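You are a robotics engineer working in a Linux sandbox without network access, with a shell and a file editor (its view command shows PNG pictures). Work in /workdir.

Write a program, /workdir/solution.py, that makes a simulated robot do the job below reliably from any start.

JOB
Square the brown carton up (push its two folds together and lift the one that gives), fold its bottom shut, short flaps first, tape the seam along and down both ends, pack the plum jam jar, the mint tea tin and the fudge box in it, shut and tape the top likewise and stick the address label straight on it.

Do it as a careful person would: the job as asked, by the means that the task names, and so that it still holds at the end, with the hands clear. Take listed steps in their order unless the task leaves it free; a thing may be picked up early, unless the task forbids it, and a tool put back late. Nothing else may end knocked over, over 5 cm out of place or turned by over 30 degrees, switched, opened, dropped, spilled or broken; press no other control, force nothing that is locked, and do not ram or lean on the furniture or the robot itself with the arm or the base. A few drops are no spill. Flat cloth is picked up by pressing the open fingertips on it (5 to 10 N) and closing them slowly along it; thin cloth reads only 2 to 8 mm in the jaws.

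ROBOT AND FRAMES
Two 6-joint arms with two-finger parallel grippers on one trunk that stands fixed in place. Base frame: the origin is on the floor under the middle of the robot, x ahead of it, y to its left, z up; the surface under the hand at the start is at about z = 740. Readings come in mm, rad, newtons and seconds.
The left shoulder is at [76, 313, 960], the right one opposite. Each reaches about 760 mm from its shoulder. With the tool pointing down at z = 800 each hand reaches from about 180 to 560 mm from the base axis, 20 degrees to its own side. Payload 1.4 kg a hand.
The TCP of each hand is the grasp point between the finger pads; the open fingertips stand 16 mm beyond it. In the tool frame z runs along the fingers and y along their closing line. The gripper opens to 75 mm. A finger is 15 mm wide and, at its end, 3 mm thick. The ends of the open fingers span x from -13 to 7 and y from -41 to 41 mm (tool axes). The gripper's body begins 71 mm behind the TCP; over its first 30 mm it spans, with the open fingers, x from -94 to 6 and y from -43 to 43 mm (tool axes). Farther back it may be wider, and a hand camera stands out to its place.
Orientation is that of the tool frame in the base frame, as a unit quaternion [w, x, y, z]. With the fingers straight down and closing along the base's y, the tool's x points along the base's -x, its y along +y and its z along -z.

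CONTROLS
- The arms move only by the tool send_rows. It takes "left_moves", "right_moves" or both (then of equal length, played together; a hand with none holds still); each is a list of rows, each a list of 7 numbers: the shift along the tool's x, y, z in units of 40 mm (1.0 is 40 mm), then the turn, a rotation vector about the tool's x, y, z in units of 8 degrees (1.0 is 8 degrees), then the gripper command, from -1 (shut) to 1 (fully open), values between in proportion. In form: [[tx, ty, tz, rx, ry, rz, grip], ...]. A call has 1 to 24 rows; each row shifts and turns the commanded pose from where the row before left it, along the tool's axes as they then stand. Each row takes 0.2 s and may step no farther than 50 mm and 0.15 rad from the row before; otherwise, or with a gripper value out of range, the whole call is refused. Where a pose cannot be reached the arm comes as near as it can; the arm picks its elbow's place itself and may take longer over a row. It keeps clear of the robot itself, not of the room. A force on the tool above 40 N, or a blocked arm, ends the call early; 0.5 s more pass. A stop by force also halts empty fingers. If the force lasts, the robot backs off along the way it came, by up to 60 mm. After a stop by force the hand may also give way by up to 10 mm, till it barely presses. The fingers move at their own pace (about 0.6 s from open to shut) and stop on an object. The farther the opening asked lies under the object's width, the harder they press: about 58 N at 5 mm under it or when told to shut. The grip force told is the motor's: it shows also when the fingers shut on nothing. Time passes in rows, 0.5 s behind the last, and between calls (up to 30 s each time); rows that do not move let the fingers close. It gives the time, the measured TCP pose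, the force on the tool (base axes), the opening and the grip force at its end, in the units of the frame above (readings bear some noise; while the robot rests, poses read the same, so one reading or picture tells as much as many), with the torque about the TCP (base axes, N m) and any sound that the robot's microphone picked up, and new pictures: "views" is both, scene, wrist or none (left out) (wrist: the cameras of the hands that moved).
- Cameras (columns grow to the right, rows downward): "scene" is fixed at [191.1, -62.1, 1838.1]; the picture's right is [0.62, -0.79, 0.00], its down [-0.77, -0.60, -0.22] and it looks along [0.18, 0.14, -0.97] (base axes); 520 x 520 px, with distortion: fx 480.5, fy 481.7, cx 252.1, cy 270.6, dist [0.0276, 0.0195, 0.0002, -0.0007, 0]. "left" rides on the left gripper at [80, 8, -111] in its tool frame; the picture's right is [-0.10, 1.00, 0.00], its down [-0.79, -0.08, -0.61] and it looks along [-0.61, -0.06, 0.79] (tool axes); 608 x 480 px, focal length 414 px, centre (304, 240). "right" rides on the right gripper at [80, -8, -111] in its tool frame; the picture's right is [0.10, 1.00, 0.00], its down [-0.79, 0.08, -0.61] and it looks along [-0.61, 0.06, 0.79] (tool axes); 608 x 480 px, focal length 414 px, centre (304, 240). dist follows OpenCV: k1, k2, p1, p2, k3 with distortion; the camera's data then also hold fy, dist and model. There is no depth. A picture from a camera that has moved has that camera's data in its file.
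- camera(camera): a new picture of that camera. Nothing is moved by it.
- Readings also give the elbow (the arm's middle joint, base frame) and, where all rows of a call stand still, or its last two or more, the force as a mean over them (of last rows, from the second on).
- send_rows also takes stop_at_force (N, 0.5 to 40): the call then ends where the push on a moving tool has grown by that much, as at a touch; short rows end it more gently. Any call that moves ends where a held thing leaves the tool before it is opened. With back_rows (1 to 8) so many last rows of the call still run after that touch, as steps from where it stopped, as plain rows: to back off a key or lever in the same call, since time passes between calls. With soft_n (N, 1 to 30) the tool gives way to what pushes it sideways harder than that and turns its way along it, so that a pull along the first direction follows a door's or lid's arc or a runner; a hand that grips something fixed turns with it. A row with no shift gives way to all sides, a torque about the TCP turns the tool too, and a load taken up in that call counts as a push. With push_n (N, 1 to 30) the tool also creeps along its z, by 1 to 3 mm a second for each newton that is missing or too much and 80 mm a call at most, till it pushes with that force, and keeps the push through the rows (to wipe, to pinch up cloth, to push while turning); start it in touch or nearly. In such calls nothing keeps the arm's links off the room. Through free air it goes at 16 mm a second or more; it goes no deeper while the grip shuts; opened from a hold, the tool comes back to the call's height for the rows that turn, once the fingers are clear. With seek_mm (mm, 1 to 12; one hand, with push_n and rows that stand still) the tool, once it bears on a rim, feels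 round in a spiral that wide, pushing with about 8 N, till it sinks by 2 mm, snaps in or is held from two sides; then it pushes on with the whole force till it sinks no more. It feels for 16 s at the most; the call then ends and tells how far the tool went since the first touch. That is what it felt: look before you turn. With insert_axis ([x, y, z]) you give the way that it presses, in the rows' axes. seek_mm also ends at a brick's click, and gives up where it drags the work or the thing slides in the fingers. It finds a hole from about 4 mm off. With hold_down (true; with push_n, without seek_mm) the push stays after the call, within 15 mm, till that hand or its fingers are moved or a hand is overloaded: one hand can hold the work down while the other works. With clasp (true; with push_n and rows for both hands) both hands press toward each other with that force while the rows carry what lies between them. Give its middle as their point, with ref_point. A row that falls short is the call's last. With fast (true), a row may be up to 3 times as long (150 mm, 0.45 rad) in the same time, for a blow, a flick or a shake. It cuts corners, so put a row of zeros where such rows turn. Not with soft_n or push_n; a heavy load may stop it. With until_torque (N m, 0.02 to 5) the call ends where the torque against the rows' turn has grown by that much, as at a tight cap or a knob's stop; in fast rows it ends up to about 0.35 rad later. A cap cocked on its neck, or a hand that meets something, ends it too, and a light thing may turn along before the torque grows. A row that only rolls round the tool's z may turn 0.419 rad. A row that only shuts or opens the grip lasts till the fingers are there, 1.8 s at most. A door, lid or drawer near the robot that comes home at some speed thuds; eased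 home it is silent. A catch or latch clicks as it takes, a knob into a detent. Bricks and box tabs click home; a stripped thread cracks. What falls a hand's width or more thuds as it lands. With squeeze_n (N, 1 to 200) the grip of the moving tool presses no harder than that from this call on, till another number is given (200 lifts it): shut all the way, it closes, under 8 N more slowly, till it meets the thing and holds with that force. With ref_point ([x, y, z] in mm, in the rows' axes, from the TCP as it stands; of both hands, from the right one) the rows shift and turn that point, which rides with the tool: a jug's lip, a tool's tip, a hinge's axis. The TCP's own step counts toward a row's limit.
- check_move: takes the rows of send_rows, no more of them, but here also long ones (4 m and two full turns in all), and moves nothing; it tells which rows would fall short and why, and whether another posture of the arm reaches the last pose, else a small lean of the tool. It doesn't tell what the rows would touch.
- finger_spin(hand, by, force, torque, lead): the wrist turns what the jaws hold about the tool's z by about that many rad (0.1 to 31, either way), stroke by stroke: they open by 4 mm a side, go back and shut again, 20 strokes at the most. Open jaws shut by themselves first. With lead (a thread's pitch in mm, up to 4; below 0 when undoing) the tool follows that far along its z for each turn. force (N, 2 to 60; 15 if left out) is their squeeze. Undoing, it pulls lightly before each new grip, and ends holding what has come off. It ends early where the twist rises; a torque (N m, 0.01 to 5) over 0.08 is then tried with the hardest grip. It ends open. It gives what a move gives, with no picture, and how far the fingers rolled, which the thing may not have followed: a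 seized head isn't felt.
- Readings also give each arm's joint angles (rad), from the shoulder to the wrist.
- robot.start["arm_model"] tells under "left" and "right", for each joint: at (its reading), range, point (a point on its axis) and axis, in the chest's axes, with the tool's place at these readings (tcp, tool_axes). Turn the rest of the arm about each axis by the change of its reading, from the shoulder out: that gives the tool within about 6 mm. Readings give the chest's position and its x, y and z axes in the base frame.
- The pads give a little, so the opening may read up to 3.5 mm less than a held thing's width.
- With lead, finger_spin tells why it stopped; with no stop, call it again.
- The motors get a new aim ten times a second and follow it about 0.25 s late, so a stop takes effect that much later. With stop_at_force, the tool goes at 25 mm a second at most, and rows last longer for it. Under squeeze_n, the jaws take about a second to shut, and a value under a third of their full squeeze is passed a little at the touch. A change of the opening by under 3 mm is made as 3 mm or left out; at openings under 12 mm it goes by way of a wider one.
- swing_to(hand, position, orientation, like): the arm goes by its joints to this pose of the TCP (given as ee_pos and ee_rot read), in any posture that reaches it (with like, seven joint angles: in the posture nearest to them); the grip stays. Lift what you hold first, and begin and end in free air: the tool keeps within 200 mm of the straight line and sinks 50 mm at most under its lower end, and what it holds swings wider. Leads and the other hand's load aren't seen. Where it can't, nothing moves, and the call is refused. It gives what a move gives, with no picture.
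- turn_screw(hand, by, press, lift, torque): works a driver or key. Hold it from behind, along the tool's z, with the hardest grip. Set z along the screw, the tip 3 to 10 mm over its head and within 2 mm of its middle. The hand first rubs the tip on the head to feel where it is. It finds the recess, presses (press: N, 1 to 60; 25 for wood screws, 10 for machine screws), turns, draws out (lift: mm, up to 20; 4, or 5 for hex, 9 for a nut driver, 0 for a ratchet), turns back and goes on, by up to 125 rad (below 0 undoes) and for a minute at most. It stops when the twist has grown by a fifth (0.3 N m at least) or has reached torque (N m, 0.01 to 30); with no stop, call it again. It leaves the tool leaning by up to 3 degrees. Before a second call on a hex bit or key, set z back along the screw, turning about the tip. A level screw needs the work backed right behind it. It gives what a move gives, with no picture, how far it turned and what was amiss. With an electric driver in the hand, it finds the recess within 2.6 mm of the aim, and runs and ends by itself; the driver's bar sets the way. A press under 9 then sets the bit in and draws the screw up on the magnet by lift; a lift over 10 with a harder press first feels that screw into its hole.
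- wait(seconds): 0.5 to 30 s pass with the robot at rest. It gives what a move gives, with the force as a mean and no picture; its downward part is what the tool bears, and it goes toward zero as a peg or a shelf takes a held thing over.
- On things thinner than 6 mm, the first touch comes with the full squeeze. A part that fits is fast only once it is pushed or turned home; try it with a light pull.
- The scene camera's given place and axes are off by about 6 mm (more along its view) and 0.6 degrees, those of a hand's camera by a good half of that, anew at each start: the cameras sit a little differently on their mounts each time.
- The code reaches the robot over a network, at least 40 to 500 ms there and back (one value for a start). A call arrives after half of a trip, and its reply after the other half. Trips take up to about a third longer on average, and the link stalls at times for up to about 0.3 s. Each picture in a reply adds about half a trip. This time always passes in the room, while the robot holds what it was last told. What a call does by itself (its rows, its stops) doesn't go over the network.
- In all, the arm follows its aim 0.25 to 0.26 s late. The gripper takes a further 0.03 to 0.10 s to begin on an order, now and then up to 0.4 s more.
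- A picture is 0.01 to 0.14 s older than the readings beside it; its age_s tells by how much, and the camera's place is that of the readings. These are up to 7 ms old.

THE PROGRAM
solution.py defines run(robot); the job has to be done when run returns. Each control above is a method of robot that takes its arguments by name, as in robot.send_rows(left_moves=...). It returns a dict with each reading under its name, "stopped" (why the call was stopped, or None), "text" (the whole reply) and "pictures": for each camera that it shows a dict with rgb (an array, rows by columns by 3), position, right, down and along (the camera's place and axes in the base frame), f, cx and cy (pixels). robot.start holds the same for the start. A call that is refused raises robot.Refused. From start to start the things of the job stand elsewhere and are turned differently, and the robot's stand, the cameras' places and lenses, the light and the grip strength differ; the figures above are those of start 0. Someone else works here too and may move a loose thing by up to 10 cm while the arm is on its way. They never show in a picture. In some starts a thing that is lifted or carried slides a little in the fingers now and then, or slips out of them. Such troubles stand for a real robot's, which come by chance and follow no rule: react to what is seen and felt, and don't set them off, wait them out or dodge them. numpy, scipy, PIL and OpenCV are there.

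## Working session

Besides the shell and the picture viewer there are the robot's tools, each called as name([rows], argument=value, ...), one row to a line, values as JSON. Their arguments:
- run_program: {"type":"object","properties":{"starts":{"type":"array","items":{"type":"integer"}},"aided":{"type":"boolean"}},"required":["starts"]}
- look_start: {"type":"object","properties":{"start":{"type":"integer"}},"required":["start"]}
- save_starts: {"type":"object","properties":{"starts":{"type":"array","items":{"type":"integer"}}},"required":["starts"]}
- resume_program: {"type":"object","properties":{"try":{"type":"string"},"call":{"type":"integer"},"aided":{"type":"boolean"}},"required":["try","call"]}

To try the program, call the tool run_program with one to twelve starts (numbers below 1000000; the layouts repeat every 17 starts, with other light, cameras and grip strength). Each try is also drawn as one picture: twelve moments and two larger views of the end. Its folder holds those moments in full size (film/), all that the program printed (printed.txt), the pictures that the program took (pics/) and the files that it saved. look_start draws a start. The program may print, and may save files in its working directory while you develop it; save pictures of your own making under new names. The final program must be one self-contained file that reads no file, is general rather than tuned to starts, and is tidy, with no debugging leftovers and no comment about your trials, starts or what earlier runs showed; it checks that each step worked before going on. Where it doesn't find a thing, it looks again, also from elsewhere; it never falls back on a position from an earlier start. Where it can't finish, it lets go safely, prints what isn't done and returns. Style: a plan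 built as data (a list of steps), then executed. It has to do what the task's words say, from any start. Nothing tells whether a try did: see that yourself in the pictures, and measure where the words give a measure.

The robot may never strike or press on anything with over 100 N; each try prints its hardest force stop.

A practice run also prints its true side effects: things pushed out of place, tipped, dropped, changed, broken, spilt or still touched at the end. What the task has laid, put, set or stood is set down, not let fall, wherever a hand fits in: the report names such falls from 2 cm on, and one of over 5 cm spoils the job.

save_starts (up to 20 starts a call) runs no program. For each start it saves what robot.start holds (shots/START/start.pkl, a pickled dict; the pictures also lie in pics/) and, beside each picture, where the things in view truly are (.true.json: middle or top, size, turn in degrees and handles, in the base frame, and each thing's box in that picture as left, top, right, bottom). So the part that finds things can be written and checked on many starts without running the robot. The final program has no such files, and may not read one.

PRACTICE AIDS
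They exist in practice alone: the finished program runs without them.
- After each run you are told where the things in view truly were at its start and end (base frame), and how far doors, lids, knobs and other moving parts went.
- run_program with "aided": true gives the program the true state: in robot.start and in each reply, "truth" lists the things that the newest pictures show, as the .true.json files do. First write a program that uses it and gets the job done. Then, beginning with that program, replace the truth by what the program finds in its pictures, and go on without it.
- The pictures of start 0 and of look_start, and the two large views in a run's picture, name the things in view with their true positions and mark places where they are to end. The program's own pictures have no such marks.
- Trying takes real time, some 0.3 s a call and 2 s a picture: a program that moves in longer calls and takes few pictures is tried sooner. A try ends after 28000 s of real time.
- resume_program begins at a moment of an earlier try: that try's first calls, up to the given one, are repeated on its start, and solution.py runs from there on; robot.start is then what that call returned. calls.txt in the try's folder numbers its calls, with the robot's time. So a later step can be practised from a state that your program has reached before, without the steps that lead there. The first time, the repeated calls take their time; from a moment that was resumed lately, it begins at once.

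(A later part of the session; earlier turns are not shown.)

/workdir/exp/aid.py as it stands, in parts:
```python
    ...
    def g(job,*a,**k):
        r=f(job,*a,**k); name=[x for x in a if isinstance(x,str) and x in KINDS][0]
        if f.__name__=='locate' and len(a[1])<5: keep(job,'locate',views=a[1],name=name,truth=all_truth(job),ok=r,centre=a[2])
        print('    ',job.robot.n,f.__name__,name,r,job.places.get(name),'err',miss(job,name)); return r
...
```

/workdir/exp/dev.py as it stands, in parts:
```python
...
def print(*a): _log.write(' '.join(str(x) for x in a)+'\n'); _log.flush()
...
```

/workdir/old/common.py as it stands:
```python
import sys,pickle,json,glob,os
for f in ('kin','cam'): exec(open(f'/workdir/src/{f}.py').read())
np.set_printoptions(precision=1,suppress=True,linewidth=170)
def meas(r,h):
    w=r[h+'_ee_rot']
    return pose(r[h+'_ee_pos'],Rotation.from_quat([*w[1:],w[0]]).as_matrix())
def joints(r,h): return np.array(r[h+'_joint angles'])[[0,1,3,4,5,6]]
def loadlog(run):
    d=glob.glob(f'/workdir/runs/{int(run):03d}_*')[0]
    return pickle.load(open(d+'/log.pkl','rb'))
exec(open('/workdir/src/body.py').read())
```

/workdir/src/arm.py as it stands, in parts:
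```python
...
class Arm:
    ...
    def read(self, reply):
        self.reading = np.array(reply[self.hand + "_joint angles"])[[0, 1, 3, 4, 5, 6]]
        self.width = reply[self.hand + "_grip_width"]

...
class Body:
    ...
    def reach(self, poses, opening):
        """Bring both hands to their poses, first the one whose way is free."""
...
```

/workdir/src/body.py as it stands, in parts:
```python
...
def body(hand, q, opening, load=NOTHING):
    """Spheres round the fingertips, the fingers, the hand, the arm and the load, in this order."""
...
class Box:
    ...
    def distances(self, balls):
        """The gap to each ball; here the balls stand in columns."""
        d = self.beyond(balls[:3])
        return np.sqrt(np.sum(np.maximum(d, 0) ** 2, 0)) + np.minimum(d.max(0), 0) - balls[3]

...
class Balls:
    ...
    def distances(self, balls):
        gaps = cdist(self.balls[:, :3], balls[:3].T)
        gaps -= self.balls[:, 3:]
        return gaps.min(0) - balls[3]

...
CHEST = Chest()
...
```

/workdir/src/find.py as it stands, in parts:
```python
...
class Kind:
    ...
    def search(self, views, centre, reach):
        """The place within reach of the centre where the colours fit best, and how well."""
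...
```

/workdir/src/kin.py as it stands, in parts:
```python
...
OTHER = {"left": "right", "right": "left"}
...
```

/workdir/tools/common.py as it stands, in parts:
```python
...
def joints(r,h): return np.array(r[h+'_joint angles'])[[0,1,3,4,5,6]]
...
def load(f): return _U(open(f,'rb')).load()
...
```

```bash
cd /workdir && cat > tools/short.py <<'E'
exec(open('/workdir/tools/common.py').read())
for d in sorted(glob.glob(f'/workdir/runs/{int(sys.argv[1]):03d}*')):
    tr={l.split()[0]:l.strip() for l in open(d+'/trace.txt')}; k=0
    for e in pickle.load(open(d+'/log.pkl','rb')):
        m=re.search(r'(\w+) hand out of reach[^\n]*?\((row [^\n]*)',e['r'].get('text',''))
        if m and k<2:
            k+=1; h=m[1]; r=e['r']; B=body(h,joints(r,h),r[h+'_grip_width']); g=CHEST.distances(B.T); o=Balls(body(OTHER[h],joints(r,OTHER[h]),0)).distances(B.T)
            print(d[-3:],tr[str(e['n'])][:70],m[2][:75],'| chest %.0f@%d arm %.0f@%d'%(g.min(),g.argmin()-len(g),o.min(),o.argmin()-len(g)),B[g.argmin()].round())
E
python tools/short.py 91
```

```text
103 103 travel:697 t244 l [309.2 141. 812.8] F[-25.6 -1.1 30. ] w0 row 16: the arm would meet the robot's body; short by 10.0 mm and 0.07 rad) | chest 1@-37 arm 306@-14 [178.  99. 845.  15.]
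103 104 set_square:1263 t247 l [347.6 125.2 752. ] F[-11.8 -0.9 1.6] w0 row 10: the arm would meet the robot's body; short by 5.0 mm and 0.017 rad) | chest 1@-21 arm 311@-14 [191. 109. 882.  31.]
104 116 set_square:1263 t323 l [347.2 104.9 749.5] F[ -1.4 0.5 -11. ] w0 row 14: the arm would meet the robot's body; short by 9.0 mm and 0.035 rad) | chest 14@-21 arm 311@-14 [207. 101. 869.  31.]
104 124 set_square:1263 t342 l [330. 117. 747.4] F[ 0.3 0.6 -12.4] w0 row 14: the arm would meet the robot's body; short by 9.0 mm and 0.035 rad) | chest 8@-21 arm 309@-14 [199. 104. 877.  31.]
105 267 roll:1752 t660 r [ 115.7 70.7 1067.6] F[-27. -42.1 15.1] w22 row 8: the arm would meet the robot's body; short by 4.0 mm and 0.0 rad) | chest 146@-16 arm 111@-72 [ 120.  -80. 1031.   18.]
110 106 set_square:1263 t269 l [347.9 119.5 748.4] F[ 0. 0.9 -12.7] w0 row 13: the arm would meet the robot's body; short by 6.0 mm and 0.017 rad) | chest 9@-13 arm 277@-14 [197.  83. 884.  30.]
110 107 back_off:2252 t270 l [347.9 119.5 748.4] F[-35.8 0.3 18.9] w0 row 1: the arm would meet the robot's body; short by 11.0 mm and 0.0 rad) | chest 9@-13 arm 277@-14 [197.  83. 884.  30.]
111 104 set_square:1263 t255 l [349. 171.2 749.2] F[ 3.1 0.9 -14.2] w0 row 12: the arm would meet the robot's body; short by 7.0 mm and 0.035 rad) | chest 6@-13 arm 331@-14 [193. 136. 885.  30.]
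111 113 set_square:1263 t272 l [350.2 171.3 748.9] F[ 0.8 0.9 -13.8] w0 row 12: the arm would meet the robot's body; short by 8.0 mm and 0.035 rad) | chest 4@-13 arm 331@-14 [192. 137. 883.  30.]
112 93 set_square:1263 t234 l [354.9 90.8 747.9] F[ 0.7 0.6 -13.1] w0 row 15: the arm would meet the robot's body; short by 5.0 mm and 0.017 rad) | chest 20@-11 arm 260@-14 [191.  59. 915.  36.]
112 101 set_square:1263 t253 l [347.9 93.5 747.9] F[ -0.5 0.3 -12.1] w0 row 15: the arm would meet the robot's body; short by 9.0 mm and 0.035 rad) | chest 18@-11 arm 258@-14 [185.  63. 915.  36.]
114 105 set_square:1263 t243 l [347.1 129.3 748.7] F[ 0.8 -0.1 -12.1] w0 row 13: the arm would meet the robot's body; short by 9.0 mm and 0.035 rad) | chest 9@-13 arm 302@-14 [196. 107. 887.  30.]
114 106 back_off:2252 t244 l [347.1 129.3 748.7] F[-41. -1.1 22.1] w0 row 1: the arm would meet the robot's body; short by 12.0 mm and 0.017 rad) | chest 9@-13 arm 302@-14 [196. 107. 887.  30.]
116 18 travel:697 t36 l [ 89.9 -54.4 1208. ] F[ 50.7 -76.2 -36.4] w75 row 12: the arm would meet the robot's body; short by 23.0 mm and 0.035 rad | chest 150@-3 arm 69@-76 [  66.  322. 1057.   40.]
116 21 travel:697 t40 l [ 75.8 -66.4 1206.6] F[ 17.8 -153.8 -33.7] w75 row 3: the arm would meet the robot's body; short by 12.0 mm and 0.052 rad) | chest 152@-3 arm 69@-76 [  65.  316. 1059.   40.]
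```

```bash
cd /workdir; ls; wc -l src/*.py; cat src/ORDER; cat src/kin.py src/cam.py src/body.py
```

```text
__pycache__
exp
old
pics
runs
shots
solution.py
src
start0
tools
   333 src/arm.py
   196 src/body.py
   119 src/calib.py
    58 src/cam.py
    47 src/carton.py
   127 src/find.py
    82 src/fit.py
   176 src/flaps.py
   104 src/gun.py
   193 src/job.py
   227 src/kin.py
    68 src/label.py
   162 src/pack.py
    73 src/see.py
   159 src/square.py
    43 src/survey.py
   102 src/tape.py
   130 src/turn.py
     4 src/watch.py
  2403 total
src/kin.py src/cam.py src/body.py src/arm.py src/calib.py src/fit.py src/carton.py src/survey.py src/square.py
src/gun.py
src/turn.py
src/flaps.py
src/tape.py
src/pack.py
src/label.py
src/find.py
src/see.py src/watch.py src/job.py
import collections
import contextlib
import itertools
import re

import cv2
import numpy as np
from scipy.ndimage import uniform_filter
from scipy.spatial.distance import cdist
from scipy.spatial.transform import Rotation

# ---------------------------------------------------------------- geometry (mm, degrees)

X, Y, Z = np.eye(3)
HANDS = ("left", "right")
OTHER = {"left": "right", "right": "left"}
FINGERS_DOWN = np.diag([-1.0, 1.0, -1.0])


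class Failed(Exception):
    """A step could not be done."""


class Blocked(Failed):
    """No free way was found; nothing has moved."""


def can(plan, *args):
    with contextlib.suppress(Failed):
        plan(*args)
        return True
    return False


def vec(*a):
    return np.array(a, float)


def norm(v):
    return np.linalg.norm(v, axis=-1)


def unit(v):
    v = np.asarray(v, float)
    return v / norm(v)[..., None]


def sin(deg):
    return np.sin(np.radians(deg))


def cos(deg):
    return np.cos(np.radians(deg))


def bearing(v):
    return np.degrees(np.arctan2(v[1], v[0]))


def wrap(deg, period=360.0):
    return (deg + period / 2) % period - period / 2


def about(k, rad):
    """Rotation matrices about the k-th axis."""
    c, s = np.cos(rad), np.sin(rad)
    i, j = (k + 1) % 3, (k + 2) % 3
    R = np.zeros(np.shape(rad) + (3, 3))
    R[..., k, k] = 1
    R[..., i, i] = R[..., j, j] = c
    R[..., i, j], R[..., j, i] = -s, s
    return R


def rx(deg):
    return about(0, np.radians(deg))


def ry(deg):
    return about(1, np.radians(deg))


def rz(deg):
    return about(2, np.radians(deg))


def rotvec(R):
    return np.degrees(Rotation.from_matrix(R).as_rotvec())


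def from_rotvec(deg):
    return Rotation.from_rotvec(np.radians(deg)).as_matrix()


def pose(p=(0, 0, 0), R=np.eye(3)):
    p = np.asarray(p, float)
    T = np.zeros(np.broadcast_shapes(p.shape[:-1], R.shape[:-2]) + (4, 4))
    T[..., :3, :3], T[..., :3, 3], T[..., 3, 3] = R, p, 1
    return T


def flat(x, y, yaw=0.0, z=0.0):
    return pose(np.stack(np.broadcast_arrays(x, y, z), -1), rz(yaw))


def inv(T):
    return np.linalg.inv(T)


def apply(T, p):
    return np.asarray(p, float) @ T[:3, :3].T + T[:3, 3]


def shifted(T, d):
    return pose(T[..., :3, 3] + d, T[..., :3, :3])


def blend(A, B, s):
    return pose(A[:3, 3] * (1 - s) + B[:3, 3] * s,
                A[:3, :3] @ from_rotvec(s * rotvec(A[:3, :3].T @ B[:3, :3])))


def gap(A, B):
    """Distance and angle between two poses."""
    return norm(A[:3, 3] - B[:3, 3]), norm(rotvec(A[:3, :3].T @ B[:3, :3]))


def turned(R):
    return pose((0, 0, 0), R)


def axes_zx(z, x):
    z = unit(z)
    x = unit(x - z * np.sum(x * z, -1, keepdims=True))
    return np.stack([x, np.cross(z, x), z], -1)


def down(yaw=0.0, lean=0.0, roll=0.0):
    """Fingers down; lean swings the tips towards yaw, roll turns the hand about its fingers."""
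    return rz(yaw) @ ry(-np.asarray(lean)) @ rz(roll) @ FINGERS_DOWN


def grid(*values):
    """All combinations of the values, one array for each."""
    if min(map(len, values)) == 0:
        raise Failed("no way to do it is left")
    return np.array(list(itertools.product(*values)), float).T


def nearest(options, wish, scale=1.0):
    return options[np.argsort(norm((options - wish) * scale), kind="stable")]


# ---------------------------------------------------------------- arm model (joints in rad)

SIDE = {"left": -1.0, "right": 1.0}
LOW = vec(-2.583, -1.536, 0.035, -1.536, 0.035, -2.059)
HIGH = vec(3.019, 2.059, 3.054, 1.536, 3.107, 2.059)
STIFFNESS = vec(80, 80, 80, 10, 10, 10)
UPPER, FORE, FORE_UP, WRIST, REACH, CRANK = 264.0, 245.0, 60.0, 74.0, 166.3, 44.0
TOOL_AT_ZERO = np.column_stack([-Z, Y, X])
BASE_SHIFT = {hand: np.zeros(3) for hand in HANDS}  # set by the calibration


def arm_base(hand):
    return vec(60.0, -300.0 * SIDE[hand], 960.0) + BASE_SHIFT[hand]


def chain(hand, q):
    """Tool pose, a point on each joint's axis, and each axis."""
    s, q = SIDE[hand], np.moveaxis(q, -1, 0)
    R1 = about(2, s * q[0])
    shoulder = arm_base(hand) + R1 @ (20.0 * X)
    elbow = shoulder + R1 @ about(1, q[1]) @ (UPPER * Z)
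    pitch = q[1] + q[2] - np.pi / 2
    wrist = elbow + R1 @ about(1, pitch) @ vec(FORE, 0, FORE_UP)
    R4 = R1 @ about(1, pitch + q[3])
    centre = wrist + R4 @ (WRIST * X)
    R = R4 @ about(2, -s * (q[4] - np.pi / 2)) @ about(0, s * q[5]) @ TOOL_AT_ZERO
    across = R1[..., 1]
    points = np.stack([0 * centre + arm_base(hand), shoulder, elbow, wrist, centre, centre], -2)
    axes = np.stack([s * R1[..., 2], across, across, across, -s * R4[..., 2], s * R[..., 2]], -2)
    return pose(centre + R @ vec(CRANK, 0, REACH), R), points, axes


def fk(hand, q):
    return chain(hand, q)[0]


def ik(hand, T):
    """Joint angles of the elbow-up posture; beyond reach the elbow comes out straight."""
    s, R = SIDE[hand], T[..., :3, :3]
    w = T[..., :3, 3] - R @ vec(CRANK, 0, REACH) - arm_base(hand)
    a = np.arctan2(w[..., 1], w[..., 0])
    M = about(2, -a) @ R @ TOOL_AT_ZERO.T
    pitch = np.arctan2(-M[..., 2, 0], M[..., 0, 0])
    pitch = pitch + 2 * np.pi * (pitch < -np.pi / 2)
    r = norm(w[..., :2]) - 20.0 - WRIST * np.cos(pitch)
    h = w[..., 2] + WRIST * np.sin(pitch)
    d, fore = np.hypot(r, h), np.hypot(FORE, FORE_UP)
    q2 = np.arctan2(r, h) - np.arccos(np.clip((UPPER**2 + d * d - fore**2) / (2 * UPPER * d), -1, 1))
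    q3 = np.arccos(np.clip((d * d - UPPER**2 - fore**2) / (2 * UPPER * fore), -1, 1)) + np.arctan2(FORE_UP, FORE)
    return np.stack([s * a, q2, q3, pitch - q2 - q3 + np.pi / 2,
                     np.pi / 2 - s * np.arcsin(np.clip(M[..., 1, 0], -1, 1)),
                     s * np.arctan2(-M[..., 1, 2], M[..., 1, 1])], -1)


def margin(q):
    """How far the joints stand inside their ranges and the arm's stretch."""
    return np.minimum(np.minimum(q - LOW, HIGH - q).min(-1), q[..., 2] - 0.45)


def torques(hand, q, force, point):
    _, p, a = chain(hand, q)
    lever = (np.asarray(point)[..., None, :] - p) / 1000.0
    return np.sum(a * np.cross(lever, np.asarray(force)[..., None, :]), -1)


def give(hand, T, direction):
    """By how many mm the fingertips yield to a newton."""
    return 1000 * np.sum(torques(hand, ik(hand, T), direction, T[..., :3, 3]) ** 2 / STIFFNESS, -1)


def loaded(hand, T, force, point=(-3.0, 0.0, 16.0)):
    """The aim with which the soft arm stands at T while it exerts force at a point of the tool."""
    q = ik(hand, T)
    return fk(hand, q + torques(hand, q, force, T[..., :3, :3] @ point + T[..., :3, 3]) / STIFFNESS)

# ---------------------------------------------------------------- cameras


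JAW_OUTLINE = ((8, 18, 3), (-12, 18, 3), (8, -52, 24), (-96, -52, 24))


class View:
    """One picture with the camera that took it."""

    def __init__(self, pic):
        self.rgb = np.asarray(pic["rgb"])
        self.K = np.array([[pic["f"], 0, pic["cx"]], [0, pic.get("fy", pic["f"]), pic["cy"]], [0, 0, 1.0]])
        self.dist = np.array(pic.get("dist", np.zeros(5)), float)
        u, _, vt = np.linalg.svd(np.column_stack([pic["right"], pic["down"], pic["along"]]))
        self.T = pose(pic["position"], u @ vt)
        self.hand = self.tint = None
        self.mask = np.ones(self.rgb.shape[:2], np.uint8)  # 0 where the robot is in the way

    def mask_points(self, points):
        cv2.fillConvexPoly(self.mask, cv2.convexHull(self.project(points).astype(np.int32)), 0)

    def mask_jaws(self, opening, pad=4.0):
        for s in (1, -1):
            corners = [(x, s * (opening / 2 + y), z) for x, z, thick in JAW_OUTLINE for y in (-pad, thick + pad)]
            self.mask_points(apply(self.T @ inv(self.held), corners) - pad * self.T[:3, 1])
        self.mask[-105:] = 0

    def mask_balls(self, balls):
        for ball, (x, y, depth) in zip(balls, apply(inv(self.T), balls[:, :3])):
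            if depth > 0.6 * np.hypot(x, y):
                radius = self.K[0, 0] * (ball[3] + 5) * norm(vec(x, y, depth)) / depth**2
                cv2.circle(self.mask, self.project(ball[:3]).astype(int).tolist(), int(radius), 0, -1)

    def project(self, pts):
        c = apply(inv(self.T), pts)
        z = np.maximum(c[..., 2], 1.0)
        x, y = c[..., 0] / z, c[..., 1] / z
        k1, k2, p1, p2, k3 = self.dist
        r2 = np.minimum(x * x + y * y, 1.5)
        g = 1 + r2 * (k1 + r2 * (k2 + r2 * k3))
        xd = x * g + 2 * p1 * x * y + p2 * (r2 + 2 * x * x)
        yd = y * g + p1 * (r2 + 2 * y * y) + 2 * p2 * x * y
        return np.stack([self.K[0, 0] * xd + self.K[0, 2] - 0.5, self.K[1, 1] * yd + self.K[1, 2] - 0.5], -1)

    def rays(self, px):
        px = np.asarray(px, float)
        n = cv2.undistortPoints((px + 0.5).reshape(-1, 1, 2), self.K, self.dist).reshape(px.shape)
        return np.concatenate([n, np.ones(px.shape[:-1] + (1,))], -1) @ self.T[:3, :3].T

    def on_level(self, px, z):
        d = self.rays(px)
        return self.T[:3, 3] + d * ((z - self.T[2, 3]) / d[..., 2])[..., None]

    def sample(self, pts, img=None, border=0):
        px = self.project(pts).astype(np.float32)
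        return cv2.remap(self.rgb if img is None else img, px[..., 0], px[..., 1], cv2.INTER_LINEAR,
                         borderValue=border)

# ---------------------------------------------------------------- shapes and clearance

TABLE = 740.0
OPEN = 75.0
TIP = vec(-3.0, 0.0, 16.0)
TOE = vec(5.0, 0.0, 15.0)  # the corner of the fingers' ends on the camera's side
FINGERTIP = np.array([  # x, y beyond the pad, z, radius
    [-10, 1.5, 13, 3], [4, 1.5, 13, 3], [-15, 3, 4, 4], [-6, 3, 4, 4], [3, 3, 4, 4]], float)
FINGER = np.array([
    [-22, 5, -7, 6], [-11, 5, -7, 6], [1, 5, -7, 6], [-33, 8, -21, 8], [-17, 8, -21, 8], [-1, 8, -21, 8],
    [-50, 10, -37, 10], [-27, 10, -37, 10], [-3, 10, -37, 10], [-86, 12, -54, 13], [-60, 12, -54, 13],
    [-33, 12, -54, 13], [-6, 12, -54, 13], [3, 20, -54, 5], [3, 15, -38, 4]], float)
PALM = np.array([[x, y, -72, 15] for x in (-83, -46, -9) for y in (-31, 0, 31)]
                + [[x, y, -62, 6] for x in (-90, 2) for y in (-39, 39)] + [[-84, 0, -94, 16], [-44, 0, -105, 31], [-44, 0, -135, 31], [-44, 0, -168, 31]]
                + [[x, 0, -118, 7] for x in (0, 20, 40, 60)] + [[85, 0, -116, 18]], float)
N_TIP, N_FINGER = 2 * len(FINGERTIP), 2 * (len(FINGERTIP) + len(FINGER))
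LINK_RADII = vec(38, 36, 30, 36, 36, 32, 32, 34, 38, 42, 48, 40, 40, 50, 50)
NOTHING = np.zeros((0, 4))


YAW, LEAN, TWIST = grid(range(-180, 180, 15), range(0, 91, 10), range(-180, 180, 20))
YAW, LEAN, TWIST = (a[(LEAN > 0) | (YAW == 0)] for a in (YAW, LEAN, TWIST))
ATTITUDES = down(YAW, LEAN, TWIST - YAW)


def tip_at(p, R):
    """The tool pose that puts the middle of the fingers' ends at p."""
    return pose(np.asarray(p, float) - R @ TIP, R)


def overhang(normal, R):
    """How far the corners of the shut fingers' ends stand out against a surface's normal."""
    return np.sum(np.abs(np.sum(R * normal[..., None], -2)) * vec(9, 3, 0), -1, keepdims=True)


def touch_at(p, normal, R):
    """The tool pose in which the shut fingers' ends just touch a surface at p."""
    return tip_at(p + normal * overhang(normal, R), R)


def toes(p, towards, slant, lean, side):
    """Poses with the toe at p, the fingers' flat slanting towards a direction, and the fingers leaning across it."""
    R = axes_zx(towards * sin(slant)[:, None] - Z * cos(slant)[:, None], side[:, None] * np.cross(Z, towards)) @ ry(-lean)
    return pose(p - R @ TOE, R)


def hand_balls(opening):
    jaws = [(part + vec(0, opening / 2, 0, 0)) * vec(1, s, 1, 1) for part in (FINGERTIP, FINGER) for s in (1, -1)]
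    return np.vstack(jaws + [PALM])


def placed(T, balls):
    p = balls[:, :3] @ np.swapaxes(T[..., :3, :3], -1, -2) + T[..., None, :3, 3]
    return np.concatenate([p, np.broadcast_to(balls[:, 3:], p.shape[:-1] + (1,))], -1)


def body(hand, q, opening, load=NOTHING):
    """Spheres round the fingertips, the fingers, the hand, the arm and the load, in this order."""
    T, p, a = chain(hand, q)
    p, a = np.moveaxis(p, -2, 0), np.moveaxis(a, -2, 0)
    ahead = -SIDE[hand] * a[4]
    pts = [p[4] + ahead * 50, p[4] + ahead * 72, (p[3] + p[4]) / 2, p[3] + a[3] * 15, p[3] - a[3] * 15]
    pts += [p[3] + (p[2] - p[3]) * s for s in (0.15, 0.32, 0.5, 0.7, 0.85, 1.0)]
    pts += [p[2] + (p[1] - p[2]) * s for s in (0.3, 0.6, 1.0)] + [p[0] - 40 * Z]
    pts = np.stack(pts, -2)
    links = np.concatenate([pts, np.broadcast_to(LINK_RADII[:, None], pts.shape[:-1] + (1,))], -1)
    return np.concatenate([placed(T, hand_balls(opening)), links, placed(T, load)], -2)


def bulky(balls):
    """The robot keeps its arms' links farther from each other than they need to be."""
    return balls + np.interp(balls[..., 3:], (20, 30, 38, 42), (4, 10, 12, 28)) * vec(0, 0, 0, 1)


class Box:
    def __init__(self, T, size):
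        self.T, self.half = T, np.asarray(size, float) / 2

    def bounds(self):
        return self.T[:3, 3] + np.outer((-1, 1), np.abs(self.T[:3, :3]) @ self.half)

    def beyond(self, points):
        return np.abs(self.T[:3, :3].T @ (points - self.T[:3, 3:])) - self.half[:, None]

    def distances(self, balls):
        """The gap to each ball; here the balls stand in columns."""
        d = self.beyond(balls[:3])
        return np.sqrt(np.sum(np.maximum(d, 0) ** 2, 0)) + np.minimum(d.max(0), 0) - balls[3]

    def hides(self, points, eye):
        start, d = apply(inv(self.T), points), (eye - points) @ self.T[:3, :3] + 1e-9
        near, far = np.sort([(-self.half - start) / d, (self.half - start) / d], 0)
        return np.maximum(near.max(-1), 3 / norm(d)) < np.minimum(far.min(-1), 1)


class Cylinder(Box):
    def beyond(self, points):
        x, y, z = self.T[:3, :3].T @ (points - self.T[:3, 3:])
        return np.array([np.hypot(x, y), np.abs(z)]) - self.half[1:, None]


class Balls:
    def __init__(self, balls):
        self.balls = balls

    def bounds(self):
        return np.min(self.balls[:, :3] - self.balls[:, 3:], 0), np.max(self.balls[:, :3] + self.balls[:, 3:], 0)

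    def distances(self, balls):
        gaps = cdist(self.balls[:, :3], balls[:3].T)
        gaps -= self.balls[:, 3:]
        return gaps.min(0) - balls[3]

    def hides(self, points, eye):
        d, centres = unit(points - eye), self.balls[:, :3] - eye
        depth = np.clip(d @ centres.T, 0, norm(points - eye)[:, None] - 3)
        return (norm(centres - depth[..., None] * d[:, None]) < self.balls[:, 3]).any(-1)


class Chest(Box):
    """The plate that carries the arms; their own mounts do not count against it."""

    def __init__(self):
        super().__init__(pose((50, 0, 834)), (224, 864, 66))

    def distances(self, balls):
        return super().distances(balls) + 500 * (balls[3] == LINK_RADII[-1])


def standing(T, size, foot=TABLE):
    """A box that stands where T does."""
    return Box(pose((T[0, 3], T[1, 3], foot + size[2] / 2), T[:3, :3]), size)


def clearance(balls, shapes, far=50.0):
    """The least gap between each set of balls and the shapes, where it is under far."""
    columns = np.ascontiguousarray(balls.reshape(-1, 4).T)
    lows, highs = columns[:3] - columns[3] - far, columns[:3] + columns[3] + far
    lowest, highest, gaps = lows.min(1), highs.max(1), np.full(columns.shape[1], far)
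    for shape in shapes:
        low, high = shape.bounds()
        if np.all(lowest < high) and np.all(highest > low):
            near = np.flatnonzero(np.all((lows < high[:, None]) & (highs > low[:, None]), 0))
            gaps[near] = np.minimum(gaps[near], shape.distances(columns[:, near]))
    return gaps.reshape(balls.shape[:-1]).min(-1)


LATTICE = grid(np.linspace(-1, 1, 7), (-1, 1), np.linspace(-1, 1, 4)).T
CHEST = Chest()
TABLETOP = Box(pose((500, 0, TABLE - 100)), (3000, 3000, 200))


# ---------------------------------------------------------------- paths

def between(a, b, step=0.04):
    return np.linspace(a, b, int(np.abs(b - a).max() / step) + 2)


def find_path(start, goal, room, rng):
    """Joint waypoints from start to goal; room tells for postures how much clearance they have to spare."""
    ends = np.minimum(room(np.array([start, goal])), 0) - 1.5

    def free(a, b):
        q = between(a, b)
        allowed = [slack * np.clip(1.5 - np.abs(q - end).max(1) / 0.25, 0, 1) for end, slack in zip((start, goal), ends)]
        return np.all(room(q) >= np.minimum(*allowed))

    trees = [[(start, None)], [(goal, None)]]
    path = [start, goal] if free(start, goal) else None
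    for n in range(2500):
        if path:
            break
        grown, far = trees[n % 2], trees[1 - n % 2]
        aim = start + (goal - start) * rng.random() + rng.normal(0, 0.25 + n / 1500, 6) - vec(0, 0.2, 0.1, 0, 0, 0)
        near = min(grown, key=lambda node: norm(node[0] - aim))
        aim = near[0] + (aim - near[0]) * min(1, rng.uniform(0.15, 0.9) / norm(aim - near[0]))
        aim = np.clip(aim, np.maximum(LOW, vec(-9, -9, 0.5, -9, -9, -9)) + 0.12, HIGH - 0.12)
        if not free(near[0], aim):
            continue
        grown.append((aim, near))
        meet = min(far, key=lambda node: norm(node[0] - aim))
        if free(aim, meet[0]):
            halves = [[], []]
            for half, node in zip(halves, (grown[-1], meet)[::-1 if n % 2 else 1]):
                while node:
                    half.append(node[0])
                    node = node[1]
            path = halves[0][::-1] + halves[1]
    if not path:
        raise Blocked("no free way for the arm")
    short = [path[0]]
    while len(path) > 1:
        path = path[next((k for k in range(len(path) - 1, 1, -1) if free(path[0], path[k])), 1):]
        short.append(path[0])
    return short
```

```bash
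cd /workdir; cat src/arm.py
```

```text
# ---------------------------------------------------------------- moving the arms

FRICTION_LAG = np.radians([0.25, 0.55, 0.54, 0.45, 0.42, 0.32])
ROWS_PER_CALL = 24
CAMERA_PLACE = vec(80, 0, -111)
SIGHT_ANGLE = 21.0
PARKED = vec(-0.52, -0.6, 2.0, 1.15, 0.87, -1.5)


class Arm:
    """One arm. Its aim and pose are true ones; its command is in terms of the motors' readings."""

    def __init__(self, hand, reply):
        self.hand = hand
        self.offset = np.zeros(6)
        self.mount = np.eye(4)
        self.trim = np.zeros(6)
        self.opening = OPEN
        self.unload()
        self.read(reply)
        self.halt()

    def unload(self):
        self.holds, self.load, self.weight = None, NOTHING, (0.0, np.zeros(3))

    def read(self, reply):
        self.reading = np.array(reply[self.hand + "_joint angles"])[[0, 1, 3, 4, 5, 6]]
        self.width = reply[self.hand + "_grip_width"]

    def halt(self):
        """After a stop the command is about where the arm stands."""
        self.command, self.aim, self.unsure = fk(self.hand, self.reading), self.pose, True
        self.heading = np.zeros(6)

    def recalibrate(self, offset, mount, shift):
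        aim, command = ik(self.hand, self.aim) - self.offset, ik(self.hand, self.command)
        self.offset, self.mount, BASE_SHIFT[self.hand] = offset, mount, shift
        self.aim, self.command = fk(self.hand, aim + offset), fk(self.hand, command)

    @property
    def q(self):
        return self.reading + self.offset

    @property
    def pose(self):
        return fk(self.hand, self.q)

    @property
    def tip(self):
        return apply(self.pose, TIP)

    def balls(self):
        return body(self.hand, self.q, self.width, self.load)

    def effort(self, point=TIP):
        """The force that the arm exerts at a point of the tool, from how far it trails its aim."""
        arms = np.array([torques(self.hand, self.q, f, apply(self.pose, point)) for f in np.eye(3)]).T
        weight = 1 / (STIFFNESS * FRICTION_LAG)
        lag = ik(self.hand, self.aim) - self.q
        return np.linalg.lstsq(arms * weight[:, None], lag * STIFFNESS * weight, rcond=None)[0]

    def weigh(self):
        weight, middle = self.weight
        self.weight = weight + np.clip(self.effort(middle)[2], -weight / 2, weight / 2), middle

    def learn(self, share):
        """In free air, take a share of what the joints fall short into the coming commands."""
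        short = ik(self.hand, self.aim) - self.q
        if np.abs(short).max() < 0.06:
            self.trim = np.clip(self.trim + share * short, -0.06, 0.06)

    def rows(self, aims, openings):
        """The rows that lead through the aims, leaning against the joints' friction."""
        rows = []
        for T, self.opening in zip(aims, openings):
            q = ik(self.hand, T)
            self.heading = np.clip(self.heading + (q - ik(self.hand, self.aim)) / 0.0015, -1, 1)
            sag = torques(self.hand, q, self.weight[0] * Z, apply(T, self.weight[1])) / STIFFNESS
            order = q - self.offset + self.heading * FRICTION_LAG + self.trim + sag
            command = fk(self.hand, np.clip(order, LOW + 0.01, HIGH - 0.01))
            command = blend(self.command, command, 1 / max(*(gap(self.command, command) / vec(49, 8.5)), 1))
            D = inv(self.command) @ command
            rows.append([*(D[:3, 3] / 40).tolist(), *(rotvec(D[:3, :3]) / 8).tolist(), 2 * self.opening / OPEN - 1])
            self.command, self.aim = command, T
        return rows


class Body:
    """Both arms, the cameras, and what is known to stand in the way."""

    def __init__(self, robot):
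        self.robot = robot
        self.arms = {h: Arm(h, robot.start) for h in HANDS}
        self.things = {"table": [TABLETOP]}
        self.rng = np.random.default_rng(0)
        self.worth = 0.0
        self.tints, self.scene_error = {}, np.eye(4)

    def call(self, name, **args):
        reply = getattr(self.robot, name)(**args)
        if "left_joint angles" in reply:
            for arm in self.arms.values():
                arm.read(reply)
        return reply

    def shapes(self, but=()):
        return [CHEST] + [s for name, parts in self.things.items() if name not in but for s in parts]

    def move(self, step=25.0, turn=6.0, hold=0, opening=None, ramp=False, squeeze=None, **paths):
        """Lead one hand or both straight through their poses; with ramp the opening changes in step with them."""
        paths = {h: np.reshape(p, (-1, 4, 4)) for h, p in paths.items()}
        aims = {h: [self.arms[h].aim] for h in paths}
        for k in range(len(next(iter(paths.values())))):
            n = int(max(np.max(gap(aims[h][-1], paths[h][k]) / vec(step, turn)) for h in paths) - 1e-3) + 1
            for h in paths:
                aims[h] += [blend(aims[h][-1], paths[h][k], i / n) for i in range(1, n + 1)]
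        openings = {}
        for h in paths:
            shares = np.minimum(np.arange(1, len(aims[h]) + hold) / (len(aims[h]) - 1 if ramp else 1), 1)
            openings[h] = self.arms[h].opening + shares * (0 if opening is None else opening - self.arms[h].opening)
            aims[h] = aims[h][1:] + aims[h][-1:] * hold
            if margin(ik(h, np.array(aims[h]))).min() < -0.1:
                raise Failed(f"the {h} arm cannot reach")
        extra = {"squeeze_n": squeeze} if squeeze else {}
        done = 0
        while done < len(aims[h]):
            rows = {h + "_moves": self.arms[h].rows(aims[h][done:done + ROWS_PER_CALL], openings[h][done:].tolist()) for h in paths}
            reply, played = self.call("send_rows", **rows, **extra), ROWS_PER_CALL
            if reply["stopped"] or opening is None and "out of reach" in reply["text"]:
                for h in paths:
                    self.arms[h].halt()
                slipped = re.search(r"row (\d+).*left the tool", reply["stopped"] or "")
                if not slipped:
                    raise Failed(reply["stopped"] or "the arm fell short of its way")
                for arm in (self.arms[h] for h in paths if self.arms[h].holds):
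                    what = arm.holds
                    arm.unload()
                    raise Failed(f"the {what} slipped out of the fingers")
                played = int(slipped[1])
            done += played

    def grasp(self, hand, narrowest, widest, what, away, squeeze=200):
        """Shut the hand on a thing of a known width; having missed it, open and go away."""
        arm, opening = self.arms[hand], self.arms[hand].opening
        if not (can(self.grip, hand, 0, squeeze) and narrowest < arm.width < widest):
            self.release(hand, opening, away)
            raise Failed(f"the fingers missed the {what}")
        arm.holds = what
        self.things.pop(what, None)

    def holder(self, what):
        return next((hand for hand in HANDS if self.arms[hand].holds == what), None)

    def grip(self, hand, opening, squeeze=200):
        arm, before = self.arms[hand], np.inf
        self.move(opening=opening, squeeze=squeeze, hold=1, **{hand: arm.aim})
        while squeeze < 200 and arm.width < before - 1:
            before = arm.width
            self.call("wait", seconds=0.5)
        return arm.width

    def release(self, hand, opening, *away):
        """Open the hand and withdraw it. Opening under load shifts the command, so it is set anew afterwards."""
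        arm = self.arms[hand]
        arm.unload()
        self.move(hold=1, **{hand: arm.aim})
        self.grip(hand, opening)
        self.move(step=20, **{hand: away})
        self.swing(hand, ik(hand, arm.aim))

    def ease(self, **goals):
        """In free air, go in stages, each of which makes up for what the one before fell short."""
        starts = {h: self.arms[h].aim for h in goals}
        for share in (0.45, 0.75, 1):
            self.move(step=10, hold=1, **{h: blend(starts[h], T, share) for h, T in goals.items()})
            for h in goals:
                self.arms[h].learn(0.7)

    def swing(self, hand, q):
        """Go by the joints, which also makes the command exactly known."""
        arm = self.arms[hand]
        order = np.clip(q - arm.offset, LOW + 0.05, HIGH - 0.05)
        T = fk(hand, order)
        self.call("swing_to", hand=hand, position=(T[:3, 3] - BASE_SHIFT[hand]).tolist(),
                  like=np.insert(order, 2, 0).tolist(),
                  orientation=np.roll(Rotation.from_matrix(T[:3, :3]).as_quat(), 1).tolist())
        arm.command, arm.aim, arm.unsure = T, fk(hand, order + arm.offset), False

    def room(self, hand, q, opening, but=(), touching=(), holding=(), load=None, other=None, near=(), avoid=()):
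        """The clearance of postures from the things, the other arm and the shapes to avoid.

        The fingers may be holding some things, and their tips touching some things and the shapes in near.
        """
        balls = body(hand, q, opening, self.arms[hand].load if load is None else load)
        shapes = [*self.shapes((*but, *touching, *holding)), *avoid]
        arms = [] if "arm" in but else [Balls(bulky(self.arms[OTHER[hand]].balls() if other is None else other))]
        lean = balls[..., N_TIP:, :].copy()
        lean[..., :N_FINGER - N_TIP, 3] -= 9
        return np.min([clearance(balls, shapes), clearance(bulky(balls), arms),
                       clearance(lean, [*near, *(s for n in touching for s in self.things[n])]),
                       clearance(balls[..., N_FINGER:, :], [s for n in holding for s in self.things[n]])], 0)

    def travel(self, hand, T, opening=None, but=(), step=40.0):
        """Go to a pose by a free way."""
        arm = self.arms[hand]
        widths = {arm.width, arm.width if opening is None else opening}
        start = ik(hand, arm.aim)
        path = find_path(start, ik(hand, T),
                         lambda q: np.min([self.room(hand, q, w, but) for w in widths], 0) - 18, self.rng)
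        q = np.vstack([between(a, b, 0.02)[1:] for a, b in zip(path, path[1:])])
        poses, aims = fk(hand, q), [arm.aim]
        for A, B in zip(poses, poses[1:]):
            if np.max(gap(aims[-1], B) / vec(step, step / 6)) > 1:
                aims.append(A)
        self.move(step=42, turn=7, hold=1, opening=opening, **{hand: aims[1:] + [T]})
        if not arm.unsure:
            arm.learn(0.6)
        elif self.room(hand, arm.q, arm.width) > 15:
            self.swing(hand, ik(hand, T))

    def look(self, camera):
        """A picture of a hand's camera or of the scene's, placed where the camera truly is."""
        view = View(self.call("camera", camera=camera)["pictures"][camera])
        view.tint = self.tints.get(camera)
        if camera in HANDS:
            arm = self.arms[camera]
            view.hand, view.reading = camera, arm.reading
            view.held = inv(shifted(fk(camera, arm.reading), -BASE_SHIFT[camera])) @ view.T
            view.T = arm.pose @ view.held @ arm.mount
            view.mask_jaws(arm.width)
        else:
            view.T = self.scene_error @ view.T
            view.mask_points(apply(CHEST.T, LATTICE * CHEST.half))
        for hand in set(HANDS) - {camera}:
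            view.mask_balls(self.arms[hand].balls())
        return view

    def choose(self, hand, paths, opening, cost=0.0, want=15.0, also=None, avoid=None, **how):
        """Of the paths (options by poses) the one that the arm does with most to spare, and its worth.

        The worth is 0 less the cost where there is plenty of reach and room, and under -5 where either is lacking.
        For each pose, also may list shapes that only the fingertips are to touch, and avoid those that nothing is to.
        """
        q = ik(hand, paths)
        reach = margin(q - self.arms[hand].offset).min(-1)
        hope = np.minimum(reach, 0.3) / 0.3 - 1 - cost - 10 * (reach < 0.09)
        order, best = np.argsort(-hope), (None, -5.01)
        for part in np.array_split(order, len(order) // 250 + 1):
            worth = hope[part]
            for k in np.argsort(np.arange(q.shape[1])[::-1] % 3, kind="stable"):
                part, worth = part[worth > best[1]], worth[worth > best[1]]
                if len(part):
                    room = self.room(hand, q[part, k], opening, near=also[k] if also else (), avoid=avoid[k] if avoid else (), **how)
                    worth = np.minimum(worth, hope[part] + 2 * np.minimum(room, want) / want - 2 - 5 * (room < 0))
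            if len(part):
                best = max(best, (part[worth.argmax()], worth.max()), key=lambda option: option[1])
        return best

    def best(self, hand, paths, *args, **how):
        k, worth = self.choose(hand, paths, *args, **how) if len(paths) else (None, -9)
        if worth < -5:
            raise Failed(f"no room or reach for the {hand} hand")
        self.worth += worth
        return paths[k]

    def best_of(self, plan, options, enough=None):
        """Of the plans that can be made for the options (or of the first so many), the one with most to spare."""
        before, rated = self.worth, []
        for option in options:
            self.worth = before
            with contextlib.suppress(Failed):
                made = plan(*option)
                rated.append((self.worth, made))
            if len(rated) == enough:
                break
        if not rated:
            raise Failed("no room or reach for the hands")
        self.worth, made = max(rated, key=lambda option: option[0])
        return made

    def best_place(self, places, plan, enough=12):
        return self.best_of(lambda *place: (plan(vec(*place)), vec(*place)), places, enough)[1]

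    def feel_down(self, **poses):
        """Set the fingertips down from above their poses; gives the poses at the height where they landed."""
        self.ease(**{h: shifted(T, 8 * Z) for h, T in poses.items()})
        self.move(step=4, hold=1, **{h: [T, loaded(h, shifted(T, -2 * Z), -2.5 * Z, TOE)] for h, T in poses.items()})
        return {h: shifted(T, Z * (apply(self.arms[h].pose, TOE) - apply(T, TOE))) for h, T in poses.items()}

    def look_at(self, hand, target, distance, yaw=None, dip=55.0, roll=0.0, but=()):
        """A picture of the target from about that far, looking along yaw and down by dip."""
        opening = self.arms[hand].opening if self.arms[hand].holds else OPEN
        if yaw is None:
            yaw = bearing(target - arm_base(hand))
        far, turn, tilt, twist = grid((0.85, 1, 1.2), range(-60, 61, 15), range(-24, 25, 12), range(-60, 61, 30))
        R = down(yaw + turn, 90 - dip - tilt, roll + twist) @ ry(SIGHT_ANGLE)
        sight = down(yaw + turn, 90 - dip - tilt)[:, :, 2]
        eye = target - sight * (distance * far)[:, None]
        poses = pose(eye - R @ CAMERA_PLACE, R)
        line = np.linspace(eye, target, 8, axis=1)[:, :-1]
        hidden = clearance(np.insert(line, 3, 50, -1), [Balls(self.arms[OTHER[hand]].balls())]) < 0
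        cost = np.abs(turn) / 90 + np.abs(tilt) / 50 + np.abs(twist) / 100 + 2 * np.abs(far - 1) + 2 * hidden
        T, = self.best(hand, poses[:, None], opening, cost, want=35, but=but)
        self.travel(hand, T, opening, but)
        return self.look(hand)

    def park(self, hand):
        """Take a hand out of the way, to where its camera still sees the work."""
        if np.abs(self.arms[hand].q - PARKED).max() > 0.06 or self.arms[hand].opening:
            self.travel(hand, fk(hand, PARKED), 0)

    def reach(self, poses, opening):
        """Bring both hands to their poses, first the one whose way is free."""
        openings = opening if isinstance(opening, dict) else dict.fromkeys(poses, opening)
        try:
            for hand, T in poses.items():
                self.travel(hand, T, openings[hand])
        except Blocked:
            self.park(list(poses)[-1])
            for hand, T in poses.items():
                self.travel(hand, T, openings[hand])

    def need_room(self, boxes, spare, but=()):
        points = np.vstack([apply(b.T, LATTICE * b.half) for b in boxes])
        room = clearance(np.c_[points, np.zeros(len(points))], self.shapes(("table", "carton", *but)))
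        if room < spare:
            raise Failed("no room for the carton")
        self.worth += min(room, 40) / 40 - 1

    def need_table(self, *points):
        if min(cv2.pointPolygonTest(self.table, (p[0], p[1]), True) for p in points) < 12:
            raise Failed("too near the table's edge")
```

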